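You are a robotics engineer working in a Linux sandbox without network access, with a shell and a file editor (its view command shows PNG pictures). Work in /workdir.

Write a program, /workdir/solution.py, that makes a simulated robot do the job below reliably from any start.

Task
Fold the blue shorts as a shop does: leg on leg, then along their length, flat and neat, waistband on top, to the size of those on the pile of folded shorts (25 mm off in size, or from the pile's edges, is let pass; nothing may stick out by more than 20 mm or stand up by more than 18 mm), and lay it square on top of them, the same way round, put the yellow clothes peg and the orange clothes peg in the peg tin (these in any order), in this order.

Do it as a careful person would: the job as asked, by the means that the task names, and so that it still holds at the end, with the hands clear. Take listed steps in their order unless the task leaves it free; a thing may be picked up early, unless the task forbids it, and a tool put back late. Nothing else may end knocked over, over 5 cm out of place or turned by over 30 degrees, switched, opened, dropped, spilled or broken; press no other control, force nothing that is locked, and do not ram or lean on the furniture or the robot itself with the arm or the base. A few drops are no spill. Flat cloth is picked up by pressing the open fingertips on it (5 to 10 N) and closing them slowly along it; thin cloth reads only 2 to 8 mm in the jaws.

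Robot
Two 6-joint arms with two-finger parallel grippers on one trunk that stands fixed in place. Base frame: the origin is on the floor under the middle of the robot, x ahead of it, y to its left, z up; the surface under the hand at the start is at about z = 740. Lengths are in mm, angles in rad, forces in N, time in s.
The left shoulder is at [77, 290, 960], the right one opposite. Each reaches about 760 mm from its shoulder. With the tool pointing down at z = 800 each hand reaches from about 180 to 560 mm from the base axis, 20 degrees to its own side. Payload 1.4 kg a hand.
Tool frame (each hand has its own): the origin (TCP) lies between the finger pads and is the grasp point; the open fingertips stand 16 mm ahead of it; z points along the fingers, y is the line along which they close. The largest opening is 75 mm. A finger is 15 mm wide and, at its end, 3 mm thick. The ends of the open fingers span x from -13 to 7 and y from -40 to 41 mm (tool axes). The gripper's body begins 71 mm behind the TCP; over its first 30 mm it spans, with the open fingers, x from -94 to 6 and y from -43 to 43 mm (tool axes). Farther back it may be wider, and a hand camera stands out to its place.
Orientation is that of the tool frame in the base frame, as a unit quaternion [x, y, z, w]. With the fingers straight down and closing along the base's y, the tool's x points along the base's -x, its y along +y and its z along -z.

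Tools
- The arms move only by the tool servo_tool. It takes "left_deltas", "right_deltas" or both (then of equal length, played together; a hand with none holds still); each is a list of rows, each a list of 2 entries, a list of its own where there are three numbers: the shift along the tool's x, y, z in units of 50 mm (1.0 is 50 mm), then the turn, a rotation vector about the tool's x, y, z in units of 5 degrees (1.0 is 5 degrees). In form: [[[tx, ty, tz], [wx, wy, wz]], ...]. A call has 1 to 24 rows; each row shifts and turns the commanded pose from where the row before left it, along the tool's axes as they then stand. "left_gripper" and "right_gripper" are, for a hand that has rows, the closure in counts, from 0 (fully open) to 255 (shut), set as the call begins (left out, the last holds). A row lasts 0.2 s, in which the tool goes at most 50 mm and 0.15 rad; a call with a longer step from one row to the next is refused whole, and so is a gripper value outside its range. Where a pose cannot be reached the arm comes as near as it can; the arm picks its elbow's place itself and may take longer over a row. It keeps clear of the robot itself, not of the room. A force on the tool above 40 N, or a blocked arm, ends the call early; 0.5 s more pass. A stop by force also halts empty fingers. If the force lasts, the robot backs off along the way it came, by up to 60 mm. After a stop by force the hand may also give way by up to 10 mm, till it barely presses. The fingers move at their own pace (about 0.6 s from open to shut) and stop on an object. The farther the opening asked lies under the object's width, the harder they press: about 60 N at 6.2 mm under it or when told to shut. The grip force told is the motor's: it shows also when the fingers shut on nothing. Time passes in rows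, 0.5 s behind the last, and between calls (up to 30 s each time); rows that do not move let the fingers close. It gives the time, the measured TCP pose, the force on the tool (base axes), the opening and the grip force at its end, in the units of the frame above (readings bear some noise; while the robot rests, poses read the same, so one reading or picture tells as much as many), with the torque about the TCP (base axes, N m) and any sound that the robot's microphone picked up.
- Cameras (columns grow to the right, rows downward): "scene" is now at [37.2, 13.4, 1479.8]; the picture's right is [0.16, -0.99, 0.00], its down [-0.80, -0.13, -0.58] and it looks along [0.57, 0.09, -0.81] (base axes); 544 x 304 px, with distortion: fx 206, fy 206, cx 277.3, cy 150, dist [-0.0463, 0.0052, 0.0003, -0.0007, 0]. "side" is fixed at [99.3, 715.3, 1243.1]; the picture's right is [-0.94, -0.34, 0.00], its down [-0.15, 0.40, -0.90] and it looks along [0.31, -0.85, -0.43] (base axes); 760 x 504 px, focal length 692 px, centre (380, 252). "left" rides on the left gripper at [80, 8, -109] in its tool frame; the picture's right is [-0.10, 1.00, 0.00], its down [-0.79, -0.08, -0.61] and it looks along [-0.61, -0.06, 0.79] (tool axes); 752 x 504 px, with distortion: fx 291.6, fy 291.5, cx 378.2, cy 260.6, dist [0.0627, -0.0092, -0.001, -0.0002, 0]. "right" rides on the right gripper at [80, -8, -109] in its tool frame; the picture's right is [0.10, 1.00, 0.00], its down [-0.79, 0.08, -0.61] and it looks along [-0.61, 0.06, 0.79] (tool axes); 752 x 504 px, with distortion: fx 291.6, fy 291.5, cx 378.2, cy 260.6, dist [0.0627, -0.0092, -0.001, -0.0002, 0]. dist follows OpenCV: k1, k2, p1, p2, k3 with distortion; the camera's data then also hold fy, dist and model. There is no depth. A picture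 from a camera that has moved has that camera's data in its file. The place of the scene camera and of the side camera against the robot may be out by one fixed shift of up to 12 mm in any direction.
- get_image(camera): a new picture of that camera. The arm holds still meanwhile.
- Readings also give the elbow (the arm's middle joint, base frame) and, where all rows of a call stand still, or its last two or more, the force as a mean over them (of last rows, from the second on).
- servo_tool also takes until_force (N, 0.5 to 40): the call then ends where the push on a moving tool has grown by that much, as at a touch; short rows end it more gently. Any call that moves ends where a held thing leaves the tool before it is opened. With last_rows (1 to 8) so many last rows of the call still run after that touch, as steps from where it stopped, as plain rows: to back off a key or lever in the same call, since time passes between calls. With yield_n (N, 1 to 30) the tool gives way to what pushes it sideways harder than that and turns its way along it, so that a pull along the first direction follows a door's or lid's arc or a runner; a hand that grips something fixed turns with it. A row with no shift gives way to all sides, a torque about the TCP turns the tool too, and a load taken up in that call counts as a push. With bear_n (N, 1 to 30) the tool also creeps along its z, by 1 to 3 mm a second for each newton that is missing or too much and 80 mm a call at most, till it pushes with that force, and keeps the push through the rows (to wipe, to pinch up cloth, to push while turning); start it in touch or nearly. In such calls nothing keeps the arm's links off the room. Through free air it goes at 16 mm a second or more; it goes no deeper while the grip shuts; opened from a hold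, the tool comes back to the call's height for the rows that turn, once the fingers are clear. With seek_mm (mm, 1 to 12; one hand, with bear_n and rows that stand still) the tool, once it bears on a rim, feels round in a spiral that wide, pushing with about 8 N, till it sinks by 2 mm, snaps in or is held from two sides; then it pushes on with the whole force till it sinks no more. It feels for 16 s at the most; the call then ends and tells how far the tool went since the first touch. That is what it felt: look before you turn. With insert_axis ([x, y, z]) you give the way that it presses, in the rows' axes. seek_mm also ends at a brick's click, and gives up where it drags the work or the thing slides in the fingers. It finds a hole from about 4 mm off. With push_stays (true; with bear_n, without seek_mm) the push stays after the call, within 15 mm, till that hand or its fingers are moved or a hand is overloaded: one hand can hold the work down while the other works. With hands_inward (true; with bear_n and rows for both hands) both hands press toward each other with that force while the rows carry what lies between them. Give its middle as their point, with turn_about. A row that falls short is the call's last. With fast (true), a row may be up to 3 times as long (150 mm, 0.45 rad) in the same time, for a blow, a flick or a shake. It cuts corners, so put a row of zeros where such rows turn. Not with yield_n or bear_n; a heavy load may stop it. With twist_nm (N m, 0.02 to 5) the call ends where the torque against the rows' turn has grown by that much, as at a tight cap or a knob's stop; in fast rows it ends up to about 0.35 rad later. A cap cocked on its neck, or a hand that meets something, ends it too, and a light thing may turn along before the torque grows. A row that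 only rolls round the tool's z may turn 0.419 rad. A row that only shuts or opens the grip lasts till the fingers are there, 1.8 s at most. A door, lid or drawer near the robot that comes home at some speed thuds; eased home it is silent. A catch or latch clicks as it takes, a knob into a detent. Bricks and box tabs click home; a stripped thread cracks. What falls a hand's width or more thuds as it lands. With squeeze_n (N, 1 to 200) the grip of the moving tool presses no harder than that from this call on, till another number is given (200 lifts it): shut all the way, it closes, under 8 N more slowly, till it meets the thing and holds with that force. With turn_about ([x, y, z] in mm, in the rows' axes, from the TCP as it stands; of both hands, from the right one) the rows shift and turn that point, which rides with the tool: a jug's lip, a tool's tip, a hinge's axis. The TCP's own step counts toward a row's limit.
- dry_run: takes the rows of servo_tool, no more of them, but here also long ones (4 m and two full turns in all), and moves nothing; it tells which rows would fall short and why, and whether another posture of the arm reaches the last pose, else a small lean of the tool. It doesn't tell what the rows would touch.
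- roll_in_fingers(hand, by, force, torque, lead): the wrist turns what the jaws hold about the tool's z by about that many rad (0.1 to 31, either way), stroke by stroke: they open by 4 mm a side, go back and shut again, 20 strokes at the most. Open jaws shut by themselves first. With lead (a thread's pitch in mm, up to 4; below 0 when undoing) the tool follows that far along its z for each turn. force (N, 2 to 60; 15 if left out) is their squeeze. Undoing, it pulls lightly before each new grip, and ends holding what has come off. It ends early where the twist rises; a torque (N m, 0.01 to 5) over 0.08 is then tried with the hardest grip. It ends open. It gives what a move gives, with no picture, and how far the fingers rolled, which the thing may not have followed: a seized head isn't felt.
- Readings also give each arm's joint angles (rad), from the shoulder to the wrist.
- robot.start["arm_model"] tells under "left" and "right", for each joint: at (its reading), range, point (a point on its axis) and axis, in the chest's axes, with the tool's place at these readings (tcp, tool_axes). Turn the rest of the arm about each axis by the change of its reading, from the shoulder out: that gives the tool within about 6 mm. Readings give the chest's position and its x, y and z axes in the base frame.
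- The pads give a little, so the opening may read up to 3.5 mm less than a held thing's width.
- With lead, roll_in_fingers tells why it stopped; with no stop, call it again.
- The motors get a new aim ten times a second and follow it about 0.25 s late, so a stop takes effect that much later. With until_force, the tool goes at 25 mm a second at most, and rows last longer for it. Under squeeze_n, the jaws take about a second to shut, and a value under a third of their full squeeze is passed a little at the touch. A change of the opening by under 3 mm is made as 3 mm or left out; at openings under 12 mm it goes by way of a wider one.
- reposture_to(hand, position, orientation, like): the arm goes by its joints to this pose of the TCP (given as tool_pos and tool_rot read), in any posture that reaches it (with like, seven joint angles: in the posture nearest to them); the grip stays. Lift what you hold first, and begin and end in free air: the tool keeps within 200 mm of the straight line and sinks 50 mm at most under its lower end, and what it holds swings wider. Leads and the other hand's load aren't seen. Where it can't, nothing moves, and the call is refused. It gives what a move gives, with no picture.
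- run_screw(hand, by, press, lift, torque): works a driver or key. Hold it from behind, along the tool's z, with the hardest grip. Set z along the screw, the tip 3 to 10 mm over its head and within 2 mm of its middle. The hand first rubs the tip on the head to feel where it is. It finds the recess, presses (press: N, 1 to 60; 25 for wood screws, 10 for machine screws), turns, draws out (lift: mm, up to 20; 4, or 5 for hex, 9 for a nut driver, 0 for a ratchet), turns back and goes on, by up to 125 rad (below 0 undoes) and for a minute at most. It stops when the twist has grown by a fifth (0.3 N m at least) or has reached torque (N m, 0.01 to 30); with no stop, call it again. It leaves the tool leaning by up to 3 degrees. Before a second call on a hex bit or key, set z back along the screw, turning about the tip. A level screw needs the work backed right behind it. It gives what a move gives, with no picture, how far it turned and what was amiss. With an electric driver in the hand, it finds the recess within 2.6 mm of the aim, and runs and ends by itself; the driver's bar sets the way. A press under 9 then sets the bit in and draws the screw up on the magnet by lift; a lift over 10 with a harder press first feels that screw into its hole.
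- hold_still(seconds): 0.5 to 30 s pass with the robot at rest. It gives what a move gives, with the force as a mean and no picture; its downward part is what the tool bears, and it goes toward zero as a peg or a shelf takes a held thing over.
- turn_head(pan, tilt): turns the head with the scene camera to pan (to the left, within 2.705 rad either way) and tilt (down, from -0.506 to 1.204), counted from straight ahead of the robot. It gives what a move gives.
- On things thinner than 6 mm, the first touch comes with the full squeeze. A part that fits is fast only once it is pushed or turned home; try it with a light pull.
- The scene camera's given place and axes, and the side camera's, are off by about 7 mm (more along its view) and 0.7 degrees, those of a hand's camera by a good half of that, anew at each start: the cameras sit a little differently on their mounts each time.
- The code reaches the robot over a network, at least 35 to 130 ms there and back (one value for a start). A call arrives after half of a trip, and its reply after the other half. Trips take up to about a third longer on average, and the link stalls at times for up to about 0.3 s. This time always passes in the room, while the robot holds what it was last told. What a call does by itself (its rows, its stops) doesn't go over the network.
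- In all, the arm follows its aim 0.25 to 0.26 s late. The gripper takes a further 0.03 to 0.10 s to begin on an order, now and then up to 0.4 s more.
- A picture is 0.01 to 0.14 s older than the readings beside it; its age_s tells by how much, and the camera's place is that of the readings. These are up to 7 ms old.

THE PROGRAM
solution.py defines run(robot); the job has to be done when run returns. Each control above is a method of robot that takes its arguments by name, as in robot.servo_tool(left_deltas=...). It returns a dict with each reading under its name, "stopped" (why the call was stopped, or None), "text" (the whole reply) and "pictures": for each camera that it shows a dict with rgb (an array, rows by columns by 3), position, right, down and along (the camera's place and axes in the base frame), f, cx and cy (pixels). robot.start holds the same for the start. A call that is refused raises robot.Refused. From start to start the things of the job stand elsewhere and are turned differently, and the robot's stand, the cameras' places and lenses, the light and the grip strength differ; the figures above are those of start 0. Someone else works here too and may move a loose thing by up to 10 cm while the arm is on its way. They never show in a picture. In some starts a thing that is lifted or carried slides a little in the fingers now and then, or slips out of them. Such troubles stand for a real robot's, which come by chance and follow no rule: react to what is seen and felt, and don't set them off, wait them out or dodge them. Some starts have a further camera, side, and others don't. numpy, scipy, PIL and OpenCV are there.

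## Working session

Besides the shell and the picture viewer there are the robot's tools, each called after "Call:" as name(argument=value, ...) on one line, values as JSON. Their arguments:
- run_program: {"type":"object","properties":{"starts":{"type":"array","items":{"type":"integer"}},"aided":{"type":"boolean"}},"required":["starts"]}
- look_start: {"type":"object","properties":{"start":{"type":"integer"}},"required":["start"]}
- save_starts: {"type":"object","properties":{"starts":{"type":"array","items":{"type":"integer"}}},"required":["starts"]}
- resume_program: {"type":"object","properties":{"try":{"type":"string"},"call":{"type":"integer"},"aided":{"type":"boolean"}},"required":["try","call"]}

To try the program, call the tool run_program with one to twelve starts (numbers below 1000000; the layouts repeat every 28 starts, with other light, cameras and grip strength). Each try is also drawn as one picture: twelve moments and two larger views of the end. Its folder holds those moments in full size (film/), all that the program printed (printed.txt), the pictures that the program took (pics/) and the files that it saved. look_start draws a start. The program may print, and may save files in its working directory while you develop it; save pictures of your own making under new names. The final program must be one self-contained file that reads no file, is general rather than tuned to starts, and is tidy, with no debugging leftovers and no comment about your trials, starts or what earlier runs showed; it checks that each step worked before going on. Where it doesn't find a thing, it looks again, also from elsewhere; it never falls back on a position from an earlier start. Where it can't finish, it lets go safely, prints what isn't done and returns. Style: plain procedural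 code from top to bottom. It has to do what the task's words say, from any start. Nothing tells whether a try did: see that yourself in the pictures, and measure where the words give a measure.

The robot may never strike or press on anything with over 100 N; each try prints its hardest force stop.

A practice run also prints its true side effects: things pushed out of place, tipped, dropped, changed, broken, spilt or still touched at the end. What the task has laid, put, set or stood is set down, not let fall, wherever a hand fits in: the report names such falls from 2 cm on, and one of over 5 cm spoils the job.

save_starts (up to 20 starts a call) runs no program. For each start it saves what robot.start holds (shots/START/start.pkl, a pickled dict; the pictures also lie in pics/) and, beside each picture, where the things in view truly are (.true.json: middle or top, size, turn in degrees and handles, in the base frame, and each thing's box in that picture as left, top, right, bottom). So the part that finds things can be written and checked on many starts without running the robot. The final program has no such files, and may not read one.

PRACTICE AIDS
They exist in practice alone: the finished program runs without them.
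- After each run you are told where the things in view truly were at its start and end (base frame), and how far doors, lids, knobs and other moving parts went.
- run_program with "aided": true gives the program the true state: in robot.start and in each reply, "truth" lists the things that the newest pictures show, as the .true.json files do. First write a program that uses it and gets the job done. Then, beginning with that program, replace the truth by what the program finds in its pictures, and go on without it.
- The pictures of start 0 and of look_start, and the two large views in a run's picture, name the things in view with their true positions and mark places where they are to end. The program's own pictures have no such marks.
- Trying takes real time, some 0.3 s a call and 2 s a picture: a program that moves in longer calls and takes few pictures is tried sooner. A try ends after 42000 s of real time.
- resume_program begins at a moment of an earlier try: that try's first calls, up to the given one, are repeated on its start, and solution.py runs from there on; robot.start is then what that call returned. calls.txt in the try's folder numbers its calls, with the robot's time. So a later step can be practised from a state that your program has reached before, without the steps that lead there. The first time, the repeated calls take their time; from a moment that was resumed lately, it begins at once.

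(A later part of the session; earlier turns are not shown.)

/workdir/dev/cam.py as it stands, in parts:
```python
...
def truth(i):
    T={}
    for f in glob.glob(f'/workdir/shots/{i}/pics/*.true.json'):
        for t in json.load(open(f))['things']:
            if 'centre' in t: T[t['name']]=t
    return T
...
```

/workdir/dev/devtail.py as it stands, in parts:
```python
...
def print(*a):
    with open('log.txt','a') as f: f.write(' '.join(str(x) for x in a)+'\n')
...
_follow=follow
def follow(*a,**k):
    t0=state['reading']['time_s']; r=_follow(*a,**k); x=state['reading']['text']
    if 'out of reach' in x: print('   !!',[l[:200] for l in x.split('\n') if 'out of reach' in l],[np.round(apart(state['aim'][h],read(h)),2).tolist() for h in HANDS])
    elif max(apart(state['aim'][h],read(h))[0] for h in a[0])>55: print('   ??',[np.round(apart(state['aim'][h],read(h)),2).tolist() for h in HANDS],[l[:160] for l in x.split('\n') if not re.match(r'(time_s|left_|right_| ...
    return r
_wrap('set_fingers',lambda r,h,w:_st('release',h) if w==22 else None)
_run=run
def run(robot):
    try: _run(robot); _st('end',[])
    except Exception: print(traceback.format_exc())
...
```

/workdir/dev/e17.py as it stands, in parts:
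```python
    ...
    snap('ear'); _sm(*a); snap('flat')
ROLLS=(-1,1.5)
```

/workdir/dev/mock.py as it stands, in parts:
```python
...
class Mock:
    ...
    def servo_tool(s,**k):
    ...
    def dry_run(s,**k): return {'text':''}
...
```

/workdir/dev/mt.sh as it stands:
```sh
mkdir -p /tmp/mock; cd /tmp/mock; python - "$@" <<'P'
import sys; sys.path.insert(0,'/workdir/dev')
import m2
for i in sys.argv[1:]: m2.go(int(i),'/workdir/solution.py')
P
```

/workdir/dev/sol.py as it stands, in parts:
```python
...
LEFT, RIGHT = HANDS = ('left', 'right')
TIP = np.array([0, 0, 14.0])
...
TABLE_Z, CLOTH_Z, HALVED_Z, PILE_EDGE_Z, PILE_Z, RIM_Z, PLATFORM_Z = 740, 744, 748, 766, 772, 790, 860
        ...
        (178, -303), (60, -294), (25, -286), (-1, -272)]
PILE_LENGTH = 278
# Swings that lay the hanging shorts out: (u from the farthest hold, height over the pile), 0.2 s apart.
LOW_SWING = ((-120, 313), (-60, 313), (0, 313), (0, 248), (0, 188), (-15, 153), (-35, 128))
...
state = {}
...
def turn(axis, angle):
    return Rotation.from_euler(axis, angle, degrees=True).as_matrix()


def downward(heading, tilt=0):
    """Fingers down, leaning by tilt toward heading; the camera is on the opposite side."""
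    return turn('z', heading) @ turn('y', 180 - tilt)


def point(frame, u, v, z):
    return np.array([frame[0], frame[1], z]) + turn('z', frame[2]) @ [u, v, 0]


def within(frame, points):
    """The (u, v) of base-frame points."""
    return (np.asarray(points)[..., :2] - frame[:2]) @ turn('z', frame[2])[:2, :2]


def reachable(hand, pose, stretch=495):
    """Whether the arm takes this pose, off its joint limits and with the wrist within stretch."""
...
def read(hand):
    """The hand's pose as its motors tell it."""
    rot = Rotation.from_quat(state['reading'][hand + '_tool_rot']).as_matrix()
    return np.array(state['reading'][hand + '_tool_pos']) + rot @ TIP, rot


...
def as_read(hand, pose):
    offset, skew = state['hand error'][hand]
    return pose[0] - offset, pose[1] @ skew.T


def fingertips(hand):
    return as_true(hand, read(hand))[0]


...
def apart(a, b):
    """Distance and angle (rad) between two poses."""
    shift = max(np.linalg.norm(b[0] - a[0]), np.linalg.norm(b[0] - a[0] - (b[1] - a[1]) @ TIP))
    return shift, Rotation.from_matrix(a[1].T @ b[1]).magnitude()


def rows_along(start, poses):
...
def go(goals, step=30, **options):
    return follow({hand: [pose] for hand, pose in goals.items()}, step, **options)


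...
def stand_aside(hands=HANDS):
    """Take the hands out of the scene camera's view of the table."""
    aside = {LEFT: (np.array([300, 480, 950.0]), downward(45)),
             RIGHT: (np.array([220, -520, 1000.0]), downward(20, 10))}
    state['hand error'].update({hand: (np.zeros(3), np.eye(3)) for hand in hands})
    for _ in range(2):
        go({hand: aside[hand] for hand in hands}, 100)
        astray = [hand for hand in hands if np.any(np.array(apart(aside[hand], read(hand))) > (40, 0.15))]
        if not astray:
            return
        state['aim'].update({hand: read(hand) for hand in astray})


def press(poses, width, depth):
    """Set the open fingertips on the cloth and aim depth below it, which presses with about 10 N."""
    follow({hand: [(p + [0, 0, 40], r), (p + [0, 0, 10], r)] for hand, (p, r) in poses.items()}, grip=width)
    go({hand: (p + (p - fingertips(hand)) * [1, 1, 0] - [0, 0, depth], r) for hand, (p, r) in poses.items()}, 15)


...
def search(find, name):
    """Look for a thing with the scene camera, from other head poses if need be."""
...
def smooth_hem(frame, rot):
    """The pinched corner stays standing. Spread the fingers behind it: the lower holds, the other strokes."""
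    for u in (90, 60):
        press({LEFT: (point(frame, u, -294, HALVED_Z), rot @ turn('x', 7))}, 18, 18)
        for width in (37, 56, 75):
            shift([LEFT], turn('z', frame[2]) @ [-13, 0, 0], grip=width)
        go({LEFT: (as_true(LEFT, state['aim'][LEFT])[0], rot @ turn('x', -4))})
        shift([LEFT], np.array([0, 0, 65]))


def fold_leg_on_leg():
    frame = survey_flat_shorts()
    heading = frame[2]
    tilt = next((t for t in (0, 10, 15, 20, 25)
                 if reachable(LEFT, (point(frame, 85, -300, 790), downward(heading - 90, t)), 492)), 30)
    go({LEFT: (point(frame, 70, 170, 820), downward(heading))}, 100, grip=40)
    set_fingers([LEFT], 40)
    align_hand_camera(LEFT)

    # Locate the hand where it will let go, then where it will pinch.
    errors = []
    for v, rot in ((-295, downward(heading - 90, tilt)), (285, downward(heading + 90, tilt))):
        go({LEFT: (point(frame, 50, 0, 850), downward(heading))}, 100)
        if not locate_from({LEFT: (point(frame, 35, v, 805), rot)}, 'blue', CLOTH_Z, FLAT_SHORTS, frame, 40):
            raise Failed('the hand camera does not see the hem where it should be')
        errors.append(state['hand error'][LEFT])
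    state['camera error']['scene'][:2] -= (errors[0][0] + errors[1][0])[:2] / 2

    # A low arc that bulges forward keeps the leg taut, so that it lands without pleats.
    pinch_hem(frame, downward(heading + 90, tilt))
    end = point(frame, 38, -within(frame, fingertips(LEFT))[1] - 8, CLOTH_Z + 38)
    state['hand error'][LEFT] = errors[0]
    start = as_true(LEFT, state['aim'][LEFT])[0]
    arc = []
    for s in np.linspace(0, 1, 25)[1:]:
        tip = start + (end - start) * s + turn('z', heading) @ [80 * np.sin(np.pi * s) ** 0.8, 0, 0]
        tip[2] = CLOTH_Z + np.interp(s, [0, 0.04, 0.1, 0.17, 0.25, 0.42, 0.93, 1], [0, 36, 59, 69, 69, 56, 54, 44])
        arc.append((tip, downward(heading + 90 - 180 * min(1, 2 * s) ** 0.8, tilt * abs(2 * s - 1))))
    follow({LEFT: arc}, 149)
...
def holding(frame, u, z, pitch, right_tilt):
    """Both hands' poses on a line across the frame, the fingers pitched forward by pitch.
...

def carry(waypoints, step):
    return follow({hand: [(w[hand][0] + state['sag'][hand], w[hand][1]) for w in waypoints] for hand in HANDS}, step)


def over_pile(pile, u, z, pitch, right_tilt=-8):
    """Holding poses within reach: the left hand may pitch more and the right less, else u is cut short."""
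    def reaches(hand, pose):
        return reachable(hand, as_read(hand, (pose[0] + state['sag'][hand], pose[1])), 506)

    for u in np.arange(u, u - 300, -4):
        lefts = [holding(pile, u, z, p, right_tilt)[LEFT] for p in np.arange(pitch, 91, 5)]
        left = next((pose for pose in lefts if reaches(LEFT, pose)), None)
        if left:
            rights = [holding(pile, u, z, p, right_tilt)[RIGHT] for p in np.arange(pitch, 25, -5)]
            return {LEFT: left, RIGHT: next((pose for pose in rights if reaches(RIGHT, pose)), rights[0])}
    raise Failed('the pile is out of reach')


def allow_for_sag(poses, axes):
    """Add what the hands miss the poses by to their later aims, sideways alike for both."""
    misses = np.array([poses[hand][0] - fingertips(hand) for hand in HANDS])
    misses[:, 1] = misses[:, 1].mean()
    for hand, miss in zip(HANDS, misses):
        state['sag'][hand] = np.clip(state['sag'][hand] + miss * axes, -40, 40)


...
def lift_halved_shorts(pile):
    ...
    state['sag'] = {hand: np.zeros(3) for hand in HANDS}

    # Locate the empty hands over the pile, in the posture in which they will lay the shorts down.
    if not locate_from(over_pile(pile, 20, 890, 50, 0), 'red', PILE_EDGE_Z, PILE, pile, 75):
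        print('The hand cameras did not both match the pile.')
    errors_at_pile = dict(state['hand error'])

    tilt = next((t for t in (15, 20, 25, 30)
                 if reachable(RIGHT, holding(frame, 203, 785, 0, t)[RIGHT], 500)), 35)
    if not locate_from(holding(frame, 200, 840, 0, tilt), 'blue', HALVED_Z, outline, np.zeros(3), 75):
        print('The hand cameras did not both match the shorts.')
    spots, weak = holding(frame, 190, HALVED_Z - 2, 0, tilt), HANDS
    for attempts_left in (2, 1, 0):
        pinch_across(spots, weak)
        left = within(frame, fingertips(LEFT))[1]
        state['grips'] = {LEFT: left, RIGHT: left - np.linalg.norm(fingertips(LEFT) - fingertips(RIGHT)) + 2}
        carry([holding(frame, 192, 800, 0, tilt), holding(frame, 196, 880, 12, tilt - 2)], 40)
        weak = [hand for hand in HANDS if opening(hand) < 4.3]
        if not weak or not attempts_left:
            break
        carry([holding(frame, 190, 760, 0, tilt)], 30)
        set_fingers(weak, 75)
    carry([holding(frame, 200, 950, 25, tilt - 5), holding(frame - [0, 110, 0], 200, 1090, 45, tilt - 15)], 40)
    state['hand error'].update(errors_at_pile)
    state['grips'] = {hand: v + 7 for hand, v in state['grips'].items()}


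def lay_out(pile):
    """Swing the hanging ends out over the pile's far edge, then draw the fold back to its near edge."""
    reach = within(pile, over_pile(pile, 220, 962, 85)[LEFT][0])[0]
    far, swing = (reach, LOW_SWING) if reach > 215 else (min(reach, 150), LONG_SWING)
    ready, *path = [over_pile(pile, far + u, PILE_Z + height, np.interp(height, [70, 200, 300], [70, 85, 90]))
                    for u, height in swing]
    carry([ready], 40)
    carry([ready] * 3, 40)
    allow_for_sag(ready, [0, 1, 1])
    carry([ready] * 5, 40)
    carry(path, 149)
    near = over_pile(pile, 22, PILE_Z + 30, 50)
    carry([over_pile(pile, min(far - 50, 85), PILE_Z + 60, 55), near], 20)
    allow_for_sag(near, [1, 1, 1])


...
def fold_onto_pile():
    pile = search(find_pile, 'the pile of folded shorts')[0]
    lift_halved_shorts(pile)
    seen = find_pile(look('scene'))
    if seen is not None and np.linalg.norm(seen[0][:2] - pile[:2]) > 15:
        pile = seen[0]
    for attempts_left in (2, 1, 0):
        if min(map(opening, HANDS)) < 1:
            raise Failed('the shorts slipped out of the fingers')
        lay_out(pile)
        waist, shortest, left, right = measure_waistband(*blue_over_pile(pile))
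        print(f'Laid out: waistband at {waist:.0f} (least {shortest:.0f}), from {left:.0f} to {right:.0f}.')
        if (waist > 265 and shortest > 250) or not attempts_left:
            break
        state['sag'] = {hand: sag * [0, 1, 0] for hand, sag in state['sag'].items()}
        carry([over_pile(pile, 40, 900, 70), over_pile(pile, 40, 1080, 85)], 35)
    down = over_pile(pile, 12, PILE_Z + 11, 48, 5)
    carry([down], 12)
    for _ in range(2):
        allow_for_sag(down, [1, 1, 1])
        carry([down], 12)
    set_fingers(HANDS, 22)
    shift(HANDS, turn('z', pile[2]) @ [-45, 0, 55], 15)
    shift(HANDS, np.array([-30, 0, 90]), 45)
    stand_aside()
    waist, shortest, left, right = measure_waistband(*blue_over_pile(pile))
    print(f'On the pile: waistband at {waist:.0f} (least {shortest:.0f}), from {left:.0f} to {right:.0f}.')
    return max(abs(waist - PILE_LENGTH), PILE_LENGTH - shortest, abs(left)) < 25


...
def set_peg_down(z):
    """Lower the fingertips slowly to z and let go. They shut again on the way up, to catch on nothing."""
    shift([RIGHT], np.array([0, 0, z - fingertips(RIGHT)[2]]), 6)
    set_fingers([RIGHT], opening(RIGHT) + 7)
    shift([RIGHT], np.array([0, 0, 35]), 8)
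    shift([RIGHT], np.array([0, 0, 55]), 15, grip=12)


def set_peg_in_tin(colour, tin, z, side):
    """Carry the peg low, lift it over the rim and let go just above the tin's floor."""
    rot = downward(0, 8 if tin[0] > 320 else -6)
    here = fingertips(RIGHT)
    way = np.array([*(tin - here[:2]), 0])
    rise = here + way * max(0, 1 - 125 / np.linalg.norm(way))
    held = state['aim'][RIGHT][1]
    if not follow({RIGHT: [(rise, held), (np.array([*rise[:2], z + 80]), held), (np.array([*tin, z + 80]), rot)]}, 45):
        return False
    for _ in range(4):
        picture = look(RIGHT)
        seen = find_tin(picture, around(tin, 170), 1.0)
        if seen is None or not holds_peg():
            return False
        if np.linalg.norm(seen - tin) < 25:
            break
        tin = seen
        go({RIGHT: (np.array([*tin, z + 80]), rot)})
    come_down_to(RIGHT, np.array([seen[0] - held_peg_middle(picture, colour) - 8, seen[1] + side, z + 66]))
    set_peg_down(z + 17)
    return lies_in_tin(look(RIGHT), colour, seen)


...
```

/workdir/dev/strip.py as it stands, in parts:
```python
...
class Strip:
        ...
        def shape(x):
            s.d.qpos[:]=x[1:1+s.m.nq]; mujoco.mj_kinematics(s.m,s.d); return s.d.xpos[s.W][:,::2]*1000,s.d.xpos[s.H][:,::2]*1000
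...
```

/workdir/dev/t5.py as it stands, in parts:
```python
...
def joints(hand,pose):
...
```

View /workdir/view/a.png

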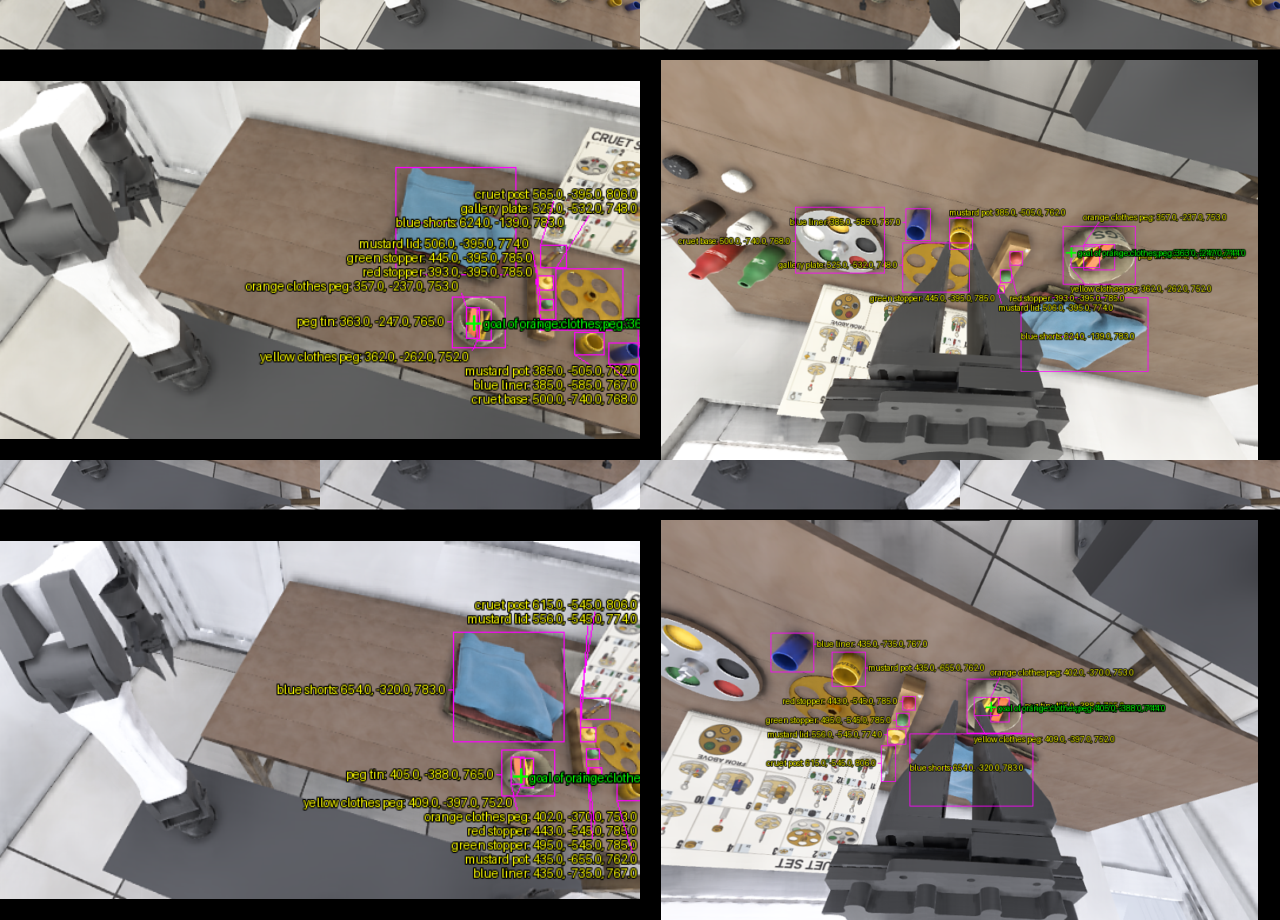

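```bash
cd /workdir/runs/022_start434; grep -A3 -E "^sag|release" log.txt | cut -c1-200 | tail -14; python - <<'E'
import cv2,numpy as np
def crop(f,box,s):
    im=cv2.imread('pics/'+f)[box[1]:box[3],box[0]:box[2]]; im=cv2.resize(im,None,fx=s,fy=s,interpolation=cv2.INTER_CUBIC); c=np.zeros((480,640,3),np.uint8); im=im[:480,:640]; c[:im.shape[0],:im.shape[1]]=im; cv2.putText(c,f,(4,16),0,0.6,(0,0,255),2); return c
ims=[crop('054_scene.png',(170,60,384,220),3),crop('079_scene.png',(300,50,460,170),4),crop('088_scene.png',(300,50,460,170),4),crop('118_scene.png',(300,50,460,170),4)]
cv2.imwrite('/workdir/view/a.png',np.vstack([np.hstack(ims[:2]),np.hstack(ims[2:])]))
E
```

```text
sag t=72 | l [ 599  -29 1060] d=[ -6   4 -25] Fz=-1 w=5.3 | r [ 593 -235 1076] d=[-2  1 -9] Fz=2 w=6.1
sag t=78 | l [528 -26 811] d=[  1   5 -17] Fz=-4 w=4.9 | r [ 519 -238  804] d=[ 2 -4 -7] Fz=-3 w=6.1
    REP top 830.0 [[167, -315, 775], [161, -297, 773], [279, -176, 795], [300, -173, 771], [284, 7, 795]]
        box [[31, -261, 809], [300, -173, 771], [284, 9, 785], [21, -17, 816], [132, -127, 786]] 0.29 {}
Laid out: waistband at 278 (least 274), from 12 to -174.
sag t=79 | l [524 -24 805] d=[8 4 5] Fz=-0 w=4.9 | r [ 508 -237  789] d=[ 3 -6 -1] Fz=-2 w=6.1
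sag t=80 | l [521 -26 797] d=[11  2 19] Fz=3 w=4.9 | r [ 509 -235  790] d=[ 5 -5  7] Fz=0 w=6.1
release t=82 | l [519 -29 788] d=[13 -2 24] Fz=4 w=22.0 | r [ 507 -230  788] d=[ 6 -1 12] Fz=4 w=22.0
    REP top 819.0 [[157, -312, 773], [151, -296, 773], [271, -179, 795], [292, -175, 776], [280, 6, 792]]
        box [[-2, -251, 785], [292, -175, 776], [280, 8, 782], [6, -15, 785], [123, -127, 783]] 0.3 {}
On the pile: waistband at 274 (least 268), from 12 to -177.
```

View /workdir/view/a.png

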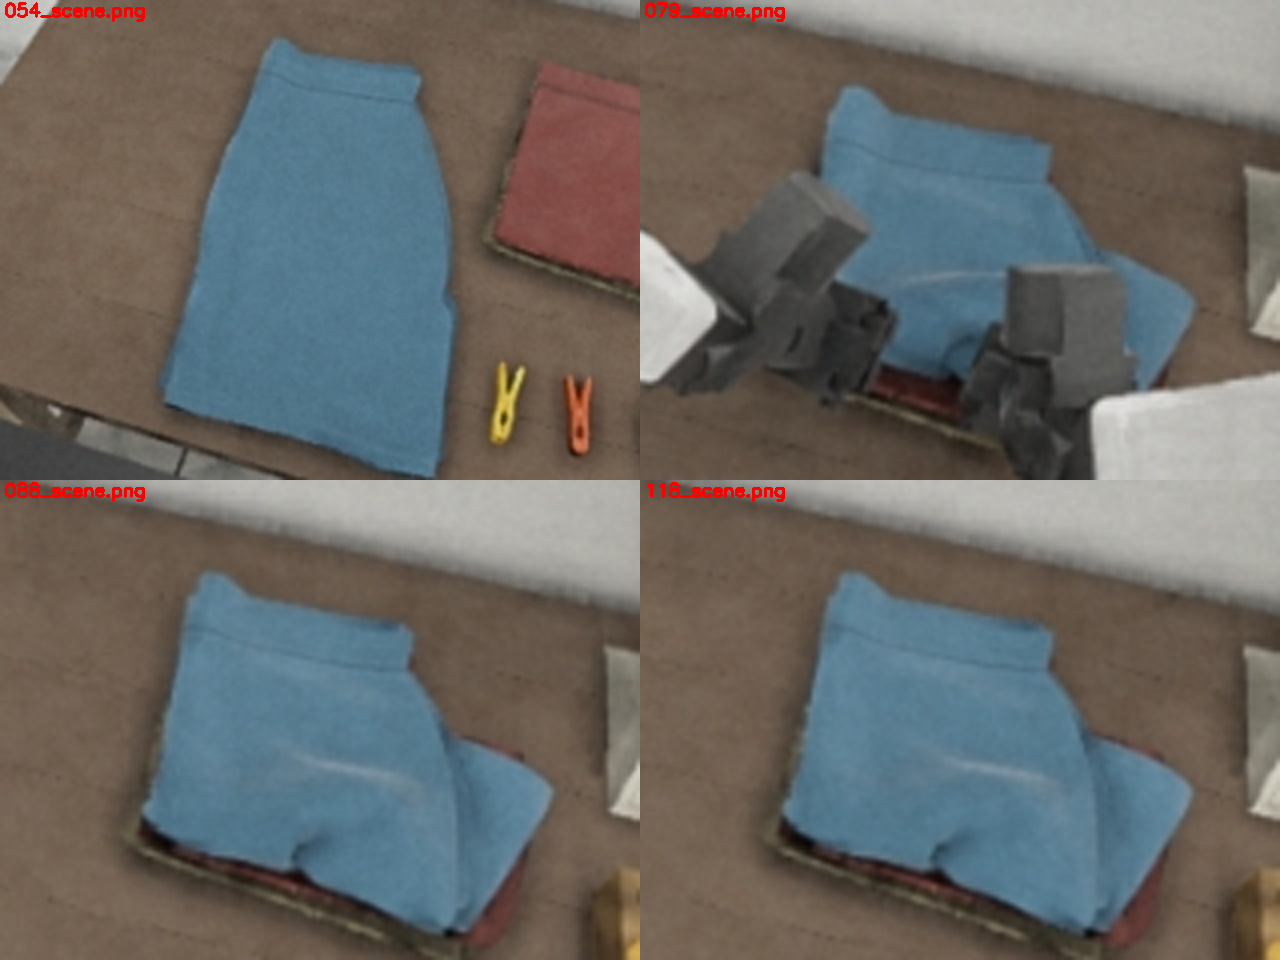

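```bash
cd /workdir/runs; grep -H -B1 "Stopped" 01[5-9]*/log.txt 02*/log.txt | grep -v "^--" | sed 's/log.txt.//; s/; the commanded.*//; s/(the readings.*//' | cut -c1-150 | grep -v "arm was blocked" | grep -B1 Stopped | grep -v "^--"; echo; cat ../dev/e10.py | head -30; cat ../dev/mock.py
```

```text
015_start39/sag t=97 | l [ 557 -224  832] d=[0 0 0] Fz=4 w=6.3 | r [ 515 -440  756] d=[-43 -10 -59] Fz=16 w=4.3
015_start39/Stopped: stopped in row 5 (left hand): the force on the tool passed its limit at 40 N 
015_start39/pick orange [ 414.7 -318.    34.3] 741.9835999748166 t=147 | r [ 408 -323  756] d=[ -9   2 -15] Fz=-3 w=18.8
015_start39/Stopped: stopped in row 1 (right hand): the force on the tool passed its limit at 49 N 
017_start142/   ?? [[2.35, 0.01], [45.31, 0.1]] time_s: 95.7 / left_tool_pos: [299.9, 478.2, 965.5] / left_tool_rot: [-0.379, 0.926, 0.004, 0.004] / l
017_start142/Stopped: stopped in row 1 (right hand): the force on the tool passed its limit at 78 N 
017_start143/   ?? [[2.74, 0.02], [67.2, 0.12]] time_s: 91.5 / left_tool_pos: [300.9, 480.8, 961.6] / left_tool_rot: [-0.381, 0.925, 0.007, 0.002] / l
017_start143/Stopped: stopped in row 1 (right hand): the force on the tool passed its limit at 62 N 
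017_start155/   !!  [[0.0, 0.0], [0.0, 0.0]]
017_start155/Stopped: stopped in row 3 (right hand): the held thing left the tool
019_start375/   ?? [[6.83, 0.06], [64.09, 0.15]] []
019_start375/Stopped: stopped in row 1 (right hand): the force on the tool passed its limit at 54 N 
019_start387/Done: the yellow peg in the tin
019_start387/Stopped: stopped in row 5 (right hand): the force on the tool passed its limit at 40 N 
021_start403/press t=56 | l [ 357 -123  754] d=[-19  20  24] Fz=15 w=17.5
021_start403/Stopped: stopped in row 1 (left hand): the force on the tool passed its limit at 40 N 

def main(robot):
    init(robot)
    go({RR:([330,-220,900],pose(0,0))},step=100,turn=0.3,fast=True)
    first=True
    for y in (-161,-360):
      for hd in (0,30,60,90,-40,-90):
        for tl in (0,-10,-20):
          out=[]
          for x in (200,215,230,250,275):
            R=pose(hd,tl); rows=rows_for(S['cmd'][RR],[(np.array([x+60,y,800.]),R),(np.array([x,y,744.]),R)])
            r=robot.dry_run(right_deltas=rows)
            if first: print(r); first=False
            out.append(r['text'][:150].replace('\n',' '))
          print(y,hd,tl,out)
"""kinematic stand-in for the robot: checks row limits and reach"""
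import sys,os,copy,glob,importlib.util,numpy as np
from scipy.spatial.transform import Rotation as Rot
import cam, ik as IK
class Refused(Exception): pass
class Mock:
    Refused=Refused
    def __init__(s,i,scene=None):
        s.i=i; s.start=cam.load(i); s.start['truth']=list(cam.truth(i).values()); s.t=0; s.n=0; s.np=0; s.warn=[]
        s.P={h:(np.array(s.start[h+'_tool_pos'],float),Rot.from_quat(s.start[h+'_tool_rot']).as_matrix()) for h in IK.BASE}
        s.w={h:75. for h in IK.BASE}; s.scene=scene; s.trace=[]
    def reply(s):
        r={k:v for k,v in s.start.items() if k!='pictures'}; r['pictures']={}; r['stopped']=None; r['text']=''; r['time_s']=round(s.t,1)
        for h,(p,R) in s.P.items():
            q=p.copy(); q[2]+=max(0,744-(p+14*R[:,2])[2])
            r[h+'_tool_pos']=q.tolist(); r[h+'_tool_rot']=Rot.from_matrix(R).as_quat().tolist(); r[h+'_grip_width']=max(s.w[h],s.held(h)); r[h+'_gripper_force']=20.*(s.w[h]<s.held(h))
        return r
    def held(s,h): return 7.
    def servo_tool(s,**k):
        s.n+=1; n=None
        for h in s.P:
            rows=k.get(h+'_deltas')
            if h+'_gripper' in k:
                assert rows and 0<=k[h+'_gripper']<=255; s.w[h]=75*(1-k[h+'_gripper']/255)
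            if not rows: continue
            assert 1<=len(rows)<=24 and n in (None,len(rows)); n=len(rows)
            for j,(t,w) in enumerate(rows):
                t=np.array(t)*50; w=np.radians(np.array(w)*5); m=3 if k.get('fast') else 1
                assert np.linalg.norm(t)<=50.001*m and np.linalg.norm(w)<=0.15001*m,(s.n,t,w)
                p,R=s.P[h]; s.P[h]=p,R=p+R@t,R@Rot.from_rotvec(w).as_matrix(); s.trace.append((s.n,h,p,R))
                if not IK.ok(h,p,R,dmax=512,m=0.0):
                    q,d=IK.ik(h,p,R); w=f'call {s.n} {h} row {j} p={p.round()} d={d:.0f} q={None if q is None else q.round(2)}'
                    if not s.warn or s.warn[-1].split()[:3]!=w.split()[:3]: s.warn.append(w)
        s.t+=0.2*n+0.6; return s.reply()
    def turn_head(s,**k): s.n+=1; s.t+=1; return s.reply()
    def hold_still(s,seconds): s.n+=1; s.t+=seconds; return s.reply()
    def dry_run(s,**k): return {'text':''}
    def get_image(s,camera):
        s.n+=1; s.np+=1; r=s.reply(); r['pictures']={camera:s.scene if (camera=='scene' and s.scene) else s.start['pictures'][camera]}; return r
def module(path='/workdir/solution.py'):
    sp=importlib.util.spec_from_file_location('sol',path); m=importlib.util.module_from_spec(sp); sp.loader.exec_module(m); return m
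if __name__=='__main__':
    os.makedirs('/tmp/mock',exist_ok=True); os.chdir('/tmp/mock')
    for i in map(int,sys.argv[1:]):
        open('log.txt','w'); r=Mock(i); module().run(r); print(i,'t',round(r.t),'calls',r.n,'pics',r.np,*r.warn,sep=' | ' if r.warn else ' ')
        t=open('log.txt').read()
        if 'Traceback' in t: print(t[t.find('Traceback'):])
```

```bash
cd /workdir/dev; cat > e18.py <<'E'

def run(robot):
    z=[[0,0,0],[0,0,0]]
    for k in (dict(left_deltas=[z,[[-0.5,0,0],[0,0,0]]],right_deltas=[z,z]),
              dict(left_deltas=[z,[[-3,0,0],[0,0,0]],[[-3,0,0],[0,0,0]],[[6,0,0],[0,0,0]]],right_deltas=[z,z,[[-8,0,0],[0,0,0]],[[8,0,0],[0,0,0]]])):
        r=robot.dry_run(**k); print(list(r.keys())); print(r['text']); print('--')
    r=robot.servo_tool(left_deltas=[[[-0.9,0,0],[0,0,0]]]*8,right_deltas=[[[-0.9,0,0],[0,0,0]]]*8); print(r['text']); print(list(r.keys()))
    r=robot.servo_tool(left_deltas=[z],right_deltas=[z]); print(r['text'])
E
cat sol.py devtail.py e18.py > ../solution.py
```

```text
(no output)
```

Call:
run_program(starts=[0], aided=true)

```text
start 0: the program ran to its end; ended at 2 s after 4 calls; force stops 0; side effects: none; picture: runs/024_start0/film.png
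truly, at the start (base frame, mm): blue shorts middle [503.0, 260.0, 743.0], its own corners (two of the hem, then the upper outer ends) [[265.0, -57.0, 746.0], [265.0, 577.0, 746.0], [745.0, 458.0, 747.0], [744.0, 65.0, 750.0]], the middle of its top edge [745.0, 260.0, 743.0], 100% lying open; yellow clothes peg middle [325.0, -98.0, 748.0], turned -11.0 degrees; peg tin top [324.0, -249.0, 744.0], turned -90.0 degrees; orange clothes peg middle [333.0, -160.0, 748.0], turned 8.0 degrees; peg tin middle [324.0, -249.0, 765.0], turned -90.0 degrees; folded red shorts middle [547.0, -245.0, 764.0], turned -89.0 degrees; folded beige shorts middle [540.0, -239.0, 748.0], turned -91.0 degrees; red stopper middle [393.0, -445.0, 785.0], turned -90.0 degrees; green stopper middle [445.0, -445.0, 785.0], turned -90.0 degrees; mustard lid middle [506.0, -445.0, 774.0], turned -90.0 degrees; cruet post middle [565.0, -445.0, 806.0], turned -90.0 degrees; mustard pot middle [385.0, -555.0, 762.0], turned -90.0 degrees
truly, at the end (base frame, mm): blue shorts middle [503.0, 260.0, 743.0], its own corners (two of the hem, then the upper outer ends) [[265.0, -57.0, 746.0], [265.0, 577.0, 746.0], [745.0, 458.0, 747.0], [744.0, 65.0, 750.0]], the middle of its top edge [745.0, 260.0, 743.0], 100% lying open; yellow clothes peg middle [325.0, -98.0, 748.0], turned -11.0 degrees; peg tin top [324.0, -249.0, 744.0], turned -90.0 degrees; orange clothes peg middle [333.0, -160.0, 748.0], turned 8.0 degrees; folded red shorts middle [547.0, -245.0, 764.0], turned -89.0 degrees; folded beige shorts middle [540.0, -239.0, 748.0], turned -91.0 degrees; peg tin middle [324.0, -249.0, 765.0], turned -90.0 degrees; green stopper middle [445.0, -445.0, 785.0], turned -90.0 degrees; red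 stopper middle [393.0, -445.0, 785.0], turned -90.0 degrees; mustard lid middle [506.0, -445.0, 774.0], turned -90.0 degrees; cruet post middle [565.0, -445.0, 806.0], turned -90.0 degrees; mustard pot middle [385.0, -555.0, 762.0], turned -90.0 degrees
```

```bash
cd /workdir; cut -c1-500 runs/024_start0/log.txt | grep -v -E "joint|elbow|chest|head pan|torque|_rot|grip|force"
```

```text
['stopped', 'text', 'every row is in reach', 'truth', 'pictures']
every row is in reach
--
['stopped', 'text', 'left hand would fall short', 'right hand would fall short', 'truth', 'pictures']
--
time_s: 1.3
left_tool_pos: [376.6, 129.9, 1003.9]
right_tool_pos: [442.6, -175.9, 953.2]
time_s: 2.1
left_tool_pos: [376.6, 130.0, 1004.0]
right_tool_pos: [440.4, -176.4, 954.4]
```

```bash
cd /workdir; grep -E "short|reach" runs/024_start0/log.txt | cut -c1-700
```

```text
['stopped', 'text', 'every row is in reach', 'truth', 'pictures']
every row is in reach
['stopped', 'text', 'left hand would fall short', 'right hand would fall short', 'truth', 'pictures']
left hand would fall short: row 2, 3, 4 (row 2: joint 4 at its end (1 is at the shoulder); short by 80.0 mm and 0.0 rad; another posture of the arm reaches the last pose)
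right hand would fall short: row 3, 4 (row 3: joint 4 at its end (1 is at the shoulder); short by 289.0 mm and 0.0 rad; another posture of the arm reaches the last pose)
left hand out of reach, approached as far as the arm can: row 2 (row 2: joint 4 at its end (1 is at the shoulder); short by 21.0 mm and 0.0 rad)
['stopped', 'text', 'time_s', 'left_tool_pos', 'left_tool_rot', 'left_wrist_force', 'left_torque', 'left_grip_width', 'left_gripper_force', 'left_joint angles', 'left_elbow', 'left hand out of reach, approached as far as the arm can', 'right_tool_pos', 'right_tool_rot', 'right_wrist_force', 'right_torque', 'right_grip_width', 'right_gripper_force', 'right_joint angles', 'right_elbow', "left joints allow a turn about the tool's z of", "right joints allow a turn about the tool's z of", 'chest position', 'chest axes', 'head pan, tilt', 'truth', 'pictures']
```

```bash
cd /workdir/dev; cat > lat.py <<'E'
import sys,re,glob,ast,numpy as np,sol as S
for d in sorted(sum([glob.glob(f'/workdir/runs/{a}_start*') for a in sys.argv[1:]],[])):
    try: t=open(d+'/log.txt').read()
    except: continue
    r=re.findall(r'REP top (\S+) (\[.*\])\n +box (\[\[.*?\]\])',t)
    if not r: continue
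    s=int(d.split('start')[1]); own=np.array(ast.literal_eval(r[-1][1])); box=np.array(ast.literal_eval(r[-1][2]))
    m=re.findall(r'^pile \[(.*?)\] true \[(.*?)\]',t,re.M)
    if not m: continue
    est,true=[np.array(x.split(),float) for x in m[0]]
    rel=re.search(r'release.*?l \[(.*?)\].*?r \[(.*?)\]',t); l,rr=[np.array(x.split(),float) for x in rel.groups()]
    g=np.array(re.search(r'grips \[(.*?)\]',t).group(1).split(),float)
    nl=box[:4][np.argmax(box[:4,1]-box[:4,0])]; nr=box[:4][np.argmax(-box[:4,1]-box[:4,0])]
    meas=re.findall(r'On the pile: waistband at (\S+) \(least (\S+)\), from (\S+) to (\S+)\.',t)
    f=lambda a:'%4d %4d'%tuple(a[:2])
    print(f'{d.split("/")[-1][:3]} {s:4d} L{s%28:<2d} pile err',f(S.within(true,est[:2])),'%4.1f'%(est[2]-true[2]),'grip %4d'%g[0],'hands',f(S.within(est,l)),f(S.within(est,rr)),'| nearL',f(nl),'nearR',f(nr),'neck',f(own[4]),'cen',f(box[4]),'hem %d'%own[0,1],'meas',*(meas[0] if meas else ''))
E
python lat.py 017 022
```

```text
017  142 L2  pile err   -2   -4 -0.3 grip  -21 hands   17  -22   15 -230 | nearL    0  -16 nearR    2 -280 neck  279    7 cen  124 -129 hem -311 meas 278 272 18 -178
017  143 L3  pile err    0    5 -0.2 grip  -23 hands   12  -25   11 -240 | nearL   26  -14 nearR    1 -267 neck  279  -33 cen  132 -146 hem -326 meas 268 268 -18 -204
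017  144 L4  pile err    1   -4  0.3 grip  -26 hands    8  -28   11 -235 | nearL    4  -20 nearR   16 -285 neck  283   -6 cen  124 -135 hem -301 meas 276 274 -2 -192
017  146 L6  pile err    1    2 -0.4 grip  -22 hands   10  -23   15 -239 | nearL    6  -13 nearR    1 -262 neck  276    9 cen  127 -130 hem -303 meas 274 268 11 -176
017  148 L8  pile err    5   -5 -0.4 grip  -21 hands   12  -25   13 -238 | nearL    7  -15 nearR    0 -286 neck  267  -16 cen  121 -145 hem -327 meas 264 260 -8 -206
017  149 L9  pile err   23  -24 -0.4 grip  -31 hands   12  -31   18 -240 | nearL   -1  -19 nearR  -13 -281 neck  283   -3 cen  118 -141 hem -323 meas 278 274 8 -185
017  150 L10 pile err    6    0  1.0 grip  -23 hands   18  -24   11 -238 | nearL   24  -13 nearR   21 -282 neck  305   -9 cen  137 -135 hem -304 meas 280 278 -4 -194
017  151 L11 pile err    0   -5  0.1 grip  -23 hands   12  -23   10 -238 | nearL   20   -9 nearR   18 -289 neck  285   -3 cen  133 -141 hem -325 meas 282 278 0 -189
017  155 L15 pile err   12  -20 -0.4 grip  -30 hands   12  -37   12 -230 | nearL  -16  -18 nearR  -23 -299 neck  287  -31 cen  107 -149 hem -326 meas 278 276 -8 -208
017  156 L16 pile err   -1   -3  0.7 grip  -22 hands   13  -20   13 -237 | nearL   19  -15 nearR   -5 -261 neck  285  -14 cen  129 -137 hem -312 meas 272 272 -12 -198
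017  163 L23 pile err   -1    1 -0.1 grip  -22 hands   10  -23   13 -230 | nearL   10  -32 nearR   13 -279 neck  287  -20 cen  136 -148 hem -325 meas 276 276 -12 -206
017  166 L26 pile err   -3   -2  0.1 grip  -19 hands   13  -18   14 -239 | nearL   22   -5 nearR    9 -282 neck  291   -9 cen  133 -137 hem -329 meas 278 278 -4 -194
022  421 L1  pile err    5    0 -0.5 grip  -25 hands   19  -29   14 -235 | nearL   -6  -28 nearR   -1 -261 neck  274    3 cen  125 -130 hem -300 meas 277 270 14 -180
022  422 L2  pile err   -1   -1 -0.7 grip  -24 hands   14  -27   13 -234 | nearL   12  -24 nearR   -6 -261 neck  293  -20 cen  129 -136 hem -305 meas 284 282 -4 -200
022  423 L3  pile err    0   -3 -1.0 grip  -26 hands    9  -27   12 -240 | nearL   10  -10 nearR   -6 -271 neck  273   -6 cen  129 -135 hem -309 meas 274 268 8 -190
022  424 L4  pile err    6   -7  0.6 grip  -30 hands   12  -37   11 -237 | nearL   12  -16 nearR   -9 -293 neck  278  -19 cen  120 -145 hem -334 meas 282 276 2 -204
022  426 L6  pile err   -2    3 -1.1 grip  -23 hands    9  -27   10 -238 | nearL    5   -5 nearR   -9 -282 neck  268  -14 cen  118 -132 hem -301 meas 272 256 14 -194
022  430 L10 pile err   -2    3  0.0 grip  -27 hands   15  -33   12 -238 | nearL    7    6 nearR   23 -288 neck   14  -18 cen   82 -129 hem -273 meas 160 152 -420 120
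022  431 L11 pile err    0   -5  0.4 grip  -23 hands   12  -24   12 -240 | nearL   27   -9 nearR   -4 -280 neck  293  -17 cen  133 -140 hem -319 meas 282 278 -2 -192
022  433 L13 pile err   -1    1 -0.5 grip  -26 hands   12  -30   14 -236 | nearL   -6  -20 nearR   -4 -271 neck  264    1 cen  118 -132 hem -309 meas 270 262 12 -184
022  434 L14 pile err   -1   -1  0.0 grip  -20 hands   13  -21   12 -222 | nearL    6  -15 nearR   -2 -251 neck  280    6 cen  123 -127 hem -312 meas 274 268 12 -177
022  436 L16 pile err    1   -7  0.2 grip  -22 hands    9  -25   11 -237 | nearL  121  107 nearR   -4 -273 neck  259    9 cen  136  -65 hem -102 meas 266 248 63 -174
022  438 L18 pile err   -6   -3 -1.5 grip  -27 hands   10  -30   13 -234 | nearL   12  -14 nearR   -4 -284 neck  280  -21 cen  124 -144 hem -328 meas 274 270 -6 -202
022  445 L25 pile err   -5   -2 -0.7 grip  -22 hands   16  -23   12 -231 | nearL   15  -15 nearR   -8 -266 neck  277   -7 cen  124 -137 hem -291 meas 270 266 0 -190
```

```bash
cd /workdir/dev; cp sol.py sol_022.py; python - <<'E'
s=open('sol.py').read()
def rep(a,b):
    global s
    assert s.count(a)==1,(s.count(a),a)
    s=s.replace(a,b)
rep('"""\nimport cv2','"""\nimport re\n\nimport cv2')
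i=s.index('def follow('); j=s.index('def go(')
s=s[:i]+'''def row_poses(paths, step):
    """Each hand's aims on the way through its poses, at most step mm apart."""
    step_angle = min(0.44, step * 0.003) if step > 50 else 0.145
    poses = {hand: [state['aim'][hand]] for hand in paths}
    for goals in zip(*paths.values()):
        goals = [as_read(hand, goal) for hand, goal in zip(paths, goals)]
        gaps = [apart(poses[hand][-1], goal) for hand, goal in zip(paths, goals)]
        count = int(max(max(d / step, a / step_angle) for d, a in gaps)) + 1
        for hand, (q, s) in zip(paths, goals):
            p, r = poses[hand][-1]
            rotations = Slerp([0, count], Rotation.from_matrix([r, s]))
            poses[hand] += [(p + (q - p) * k / count, rotations(k).as_matrix()) for k in range(1, count + 1)]
    return {hand: poses[hand][1:] for hand in paths}


def deltas(poses):
    return {hand + '_deltas': rows_along(state['aim'][hand], poses[hand][:24]) for hand in poses}


def follow(paths, step=30, grip=None, **options):
    """Lead each hand through its poses. False if the robot stopped or fell short, which ends a call."""
    poses = row_poses(paths, step)
    if step > 50:
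        options['fast'] = True
    if grip is not None:
        options.update({hand + '_gripper': int(round(255 * (1 - min(grip, 75) / 75))) for hand in paths})
    while all(poses.values()):
        reply = state['reading'] = state['robot'].servo_tool(**deltas(poses), **options)
        short = re.findall(r'(\\w+) hand out of reach.*?row (\\d+).*?short by ([\\d.]+) mm and ([\\d.]+)', reply['text'])
        rows = min([24] + [int(row) for _, row, _, _ in short])
        far_off = [hand for hand, _, mm, rad in short if float(mm) > 15 or float(rad) > 0.06]
        for hand in paths:
            state['aim'][hand] = read(hand) if reply['stopped'] or hand in far_off else poses[hand][:rows][-1]
            poses[hand] = poses[hand][rows:]
        if reply['stopped'] or short:
            print('Move cut short:', reply['stopped'] or 'out of reach')
            return False
    return True


'''+s[j:]
rep('''    for _ in range(2):
        go({hand: aside[hand] for hand in hands}, 100)
        astray = [hand for hand in hands if np.any(np.array(apart(aside[hand], read(hand))) > (40, 0.15))]
        if not astray:
            return
        state['aim'].update({hand: read(hand) for hand in astray})
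''','''    follow({hand: [aside[hand]] * 3 for hand in hands}, 100)
    for hand in hands:
        if np.any(np.array(apart(aside[hand], read(hand))) > (25, 0.1)):
            tip, rot = aside[hand]
            state['reading'] = state['robot'].reposture_to(hand=hand, position=(tip - rot @ TIP).tolist(),
                                                           orientation=Rotation.from_matrix(rot).as_quat().tolist())
            state['aim'][hand] = aside[hand]
''')
# first fold
rep("end = point(frame, 38, -within(frame, fingertips(LEFT))[1] - 8, CLOTH_Z + 38)","end = point(frame, 50, -within(frame, fingertips(LEFT))[1] - 2, CLOTH_Z + 38)")
rep("for u in (90, 60):\n        press({LEFT: (point(frame, u, -294,","for u in (100, 68):\n        press({LEFT: (point(frame, u, -290,")
rep("(point(frame, 85, -300, 790), downward(heading - 90, t)), 492)","(point(frame, 95, -296, 790), downward(heading - 90, t)), 492)")
# second fold
rep('''def carry(waypoints, step):
    return follow({hand: [(w[hand][0] + state['sag'][hand], w[hand][1]) for w in waypoints] for hand in HANDS}, step)
''','''def sagged(waypoints):
    return {hand: [(w[hand][0] + state['sag'][hand], w[hand][1]) for w in waypoints] for hand in HANDS}


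def carry(waypoints, step):
    return follow(sagged(waypoints), step)
''')
rep("def over_pile(pile, u, z, pitch, right_tilt=-8):","def over_pile(pile, u, z, pitch, right_tilt=-8, stretch=506):")
rep("pose[1])), 506)","pose[1])), stretch)")
rep("holding(frame, 203, 785, 0, t)","holding(frame, FOLD_U + 13, 785, 0, t)")
rep("holding(frame, 200, 840, 0, tilt)","holding(frame, FOLD_U + 10, 840, 0, tilt)")
rep("holding(frame, 190, HALVED_Z - 2, 0, tilt)","holding(frame, FOLD_U, HALVED_Z - 2, 0, tilt)")
rep("[holding(frame, 192, 800, 0, tilt), holding(frame, 196, 880, 12, tilt - 2)]","[holding(frame, FOLD_U, 800, 0, tilt), holding(frame, FOLD_U, 880, 12, tilt - 2)]")
rep("holding(frame, 190, 760, 0, tilt)","holding(frame, FOLD_U, 760, 0, tilt)")
rep("[holding(frame, 200, 950, 25, tilt - 5), holding(frame - [0, 110, 0], 200, 1090, 45, tilt - 15)]","[holding(frame, FOLD_U, 950, 25, tilt - 5), holding(frame - [0, 110, 0], FOLD_U, 1090, 45, tilt - 15)]")
rep("PILE_LENGTH = 278\n","PILE_LENGTH, FOLD_U = 278, 200\n")
rep('''    ready, *path = [over_pile(pile, far + u, PILE_Z + height, np.interp(height, [70, 200, 300], [70, 85, 90]))
                    for u, height in swing]
    carry([ready], 40)
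    carry([ready] * 3, 40)
    allow_for_sag(ready, [0, 1, 1])
    carry([ready] * 5, 40)
    carry(path, 149)
''','''
    def swung(u, height, stretch=506):
        return over_pile(pile, far + u, PILE_Z + height, np.interp(height, [70, 200, 300], [70, 85, 90]), -8, stretch)

    ready = swung(*swing[0])
    carry([ready] * 4, 40)
    allow_for_sag(ready, [0, 1, 1])
    carry([ready] * 5, 40)
    for stretch in range(506, 470, -6):
        path = [swung(u, height, stretch) for u, height in swing[1:]]
        if 'every row is in reach' in state['robot'].dry_run(**deltas(row_poses(sagged(path), 149)))['text']:
            break
    carry(path, 149)
''')
rep("(waist > 265 and shortest > 250)","(waist > 255 and shortest > 240)")
rep("down = over_pile(pile, 12, PILE_Z + 11, 48, 5)","down = over_pile(pile, 14, PILE_Z + 11, 48, 5)")
rep("set_peg_down(z + 17)","set_peg_down(z + 19)")
open('sol.py','w').write(s)

s=open('devtail.py').read()
rep("_run=run\n","""class _Dry:
    def __init__(s,r): s.r=r
    def __getattr__(s,n): return getattr(s.r,n)
    def dry_run(s,**k):
        r=s.r.dry_run(**k); print('   dry',r['text'][:200]); return r
    def reposture_to(s,**k):
        print('   REPOSTURE',k['hand'],np.round(apart(state['aim'][k['hand']],read(k['hand'])),2)); return s.r.reposture_to(**k)
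_run=run
""")
rep("try: _run(robot);","try: _run(_Dry(robot));")
open('devtail.py','w').write(s)
s=open('mock.py').read()
rep("return {'text':''}","return {'text':'every row is in reach'}")
open('mock.py','w').write(s)
s=open('e17.py').read()
rep("ROLLS=(-1,1.5)","ROLLS=(0,)")
open('e17.py','w').write(s)
E
cat sol.py devtail.py e17.py > ../solution.py; bash mt.sh 9 10 2 16 11 6
```

```text
9 t 135 calls 127 pics 31 {'post': (85, 64, 'c'), 'stand': (61, 70, 'c')} []
10 t 131 calls 127 pics 31 {'post': (95, 63, 'c'), 'stand': (56, 70, 'c')} []
2 t 135 calls 127 pics 31 {'post': (85, 64, 'c'), 'stand': (45, 66, 'c')} []
16 t 133 calls 127 pics 31 {'post': (98, 63, 'c'), 'stand': (48, 66, 'c')} []
      call 27 left row 2 p=[417. -76. 801.] d=513 q=[-0.8  1.3  0.5  1.3  1.3  0.8]
11 t 133 calls 127 pics 31 {'post': (119, 63, 'c'), 'stand': (51, 66, 'c')} []
6 t 137 calls 127 pics 31 {'post': (96, 63, 'c'), 'stand': (49, 66, 'c')} []
      call 27 left row 2 p=[417. -76. 801.] d=513 q=[-0.8  1.3  0.5  1.3  1.3  0.8]
```

```bash
cd /workdir/dev; python - <<'E'
import numpy as np, sol as S, cam
from sol import *
from t5 import joints
for L in (0,6,10,11,12,16,21,26):
    T=cam.truth(L); c=np.array(T['blue shorts']['own_corners'])[:2,:2].mean(0); f=np.array([*c,0])
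    print(L,c,[(t,joints(LEFT,(point(f,100,-290,790),downward(-90,t)@turn('x',7)))[1],reachable(LEFT,(point(f,100,-290,790),downward(-90,t)@turn('x',7)),520)) for t in (0,10,15,20,25,30,35)])
E
```

```text
0 [265. 260.] [(0, 490, True), (10, 459, True), (15, 443, True), (20, 428, True), (25, 413, True), (30, 398, True), (35, 384, True)]
6 [315. 210.] [(0, 560, False), (10, 528, False), (15, 513, True), (20, 497, True), (25, 482, True), (30, 467, True), (35, 453, True)]
10 [315. 160.] [(0, 597, False), (10, 564, False), (15, 548, False), (20, 531, False), (25, 515, True), (30, 499, True), (35, 483, True)]
11 [315. 160.] [(0, 597, False), (10, 564, False), (15, 548, False), (20, 531, False), (25, 515, True), (30, 499, True), (35, 483, True)]
12 [315. 210.] [(0, 560, False), (10, 528, False), (15, 513, True), (20, 497, True), (25, 482, True), (30, 467, True), (35, 453, True)]
16 [315. 210.] [(0, 560, False), (10, 528, False), (15, 513, True), (20, 497, True), (25, 482, True), (30, 467, True), (35, 453, True)]
21 [315. 210.] [(0, 560, False), (10, 528, False), (15, 513, True), (20, 497, True), (25, 482, True), (30, 467, True), (35, 453, True)]
26 [315. 160.] [(0, 597, False), (10, 564, False), (15, 548, False), (20, 531, False), (25, 515, True), (30, 499, True), (35, 483, True)]/workdir/dev/t5.py:10: RuntimeWarning: invalid value encountered in arccos
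  bend = np.arccos((r * r + z * z - upper ** 2 - lower ** 2) / (2 * upper * lower))
```

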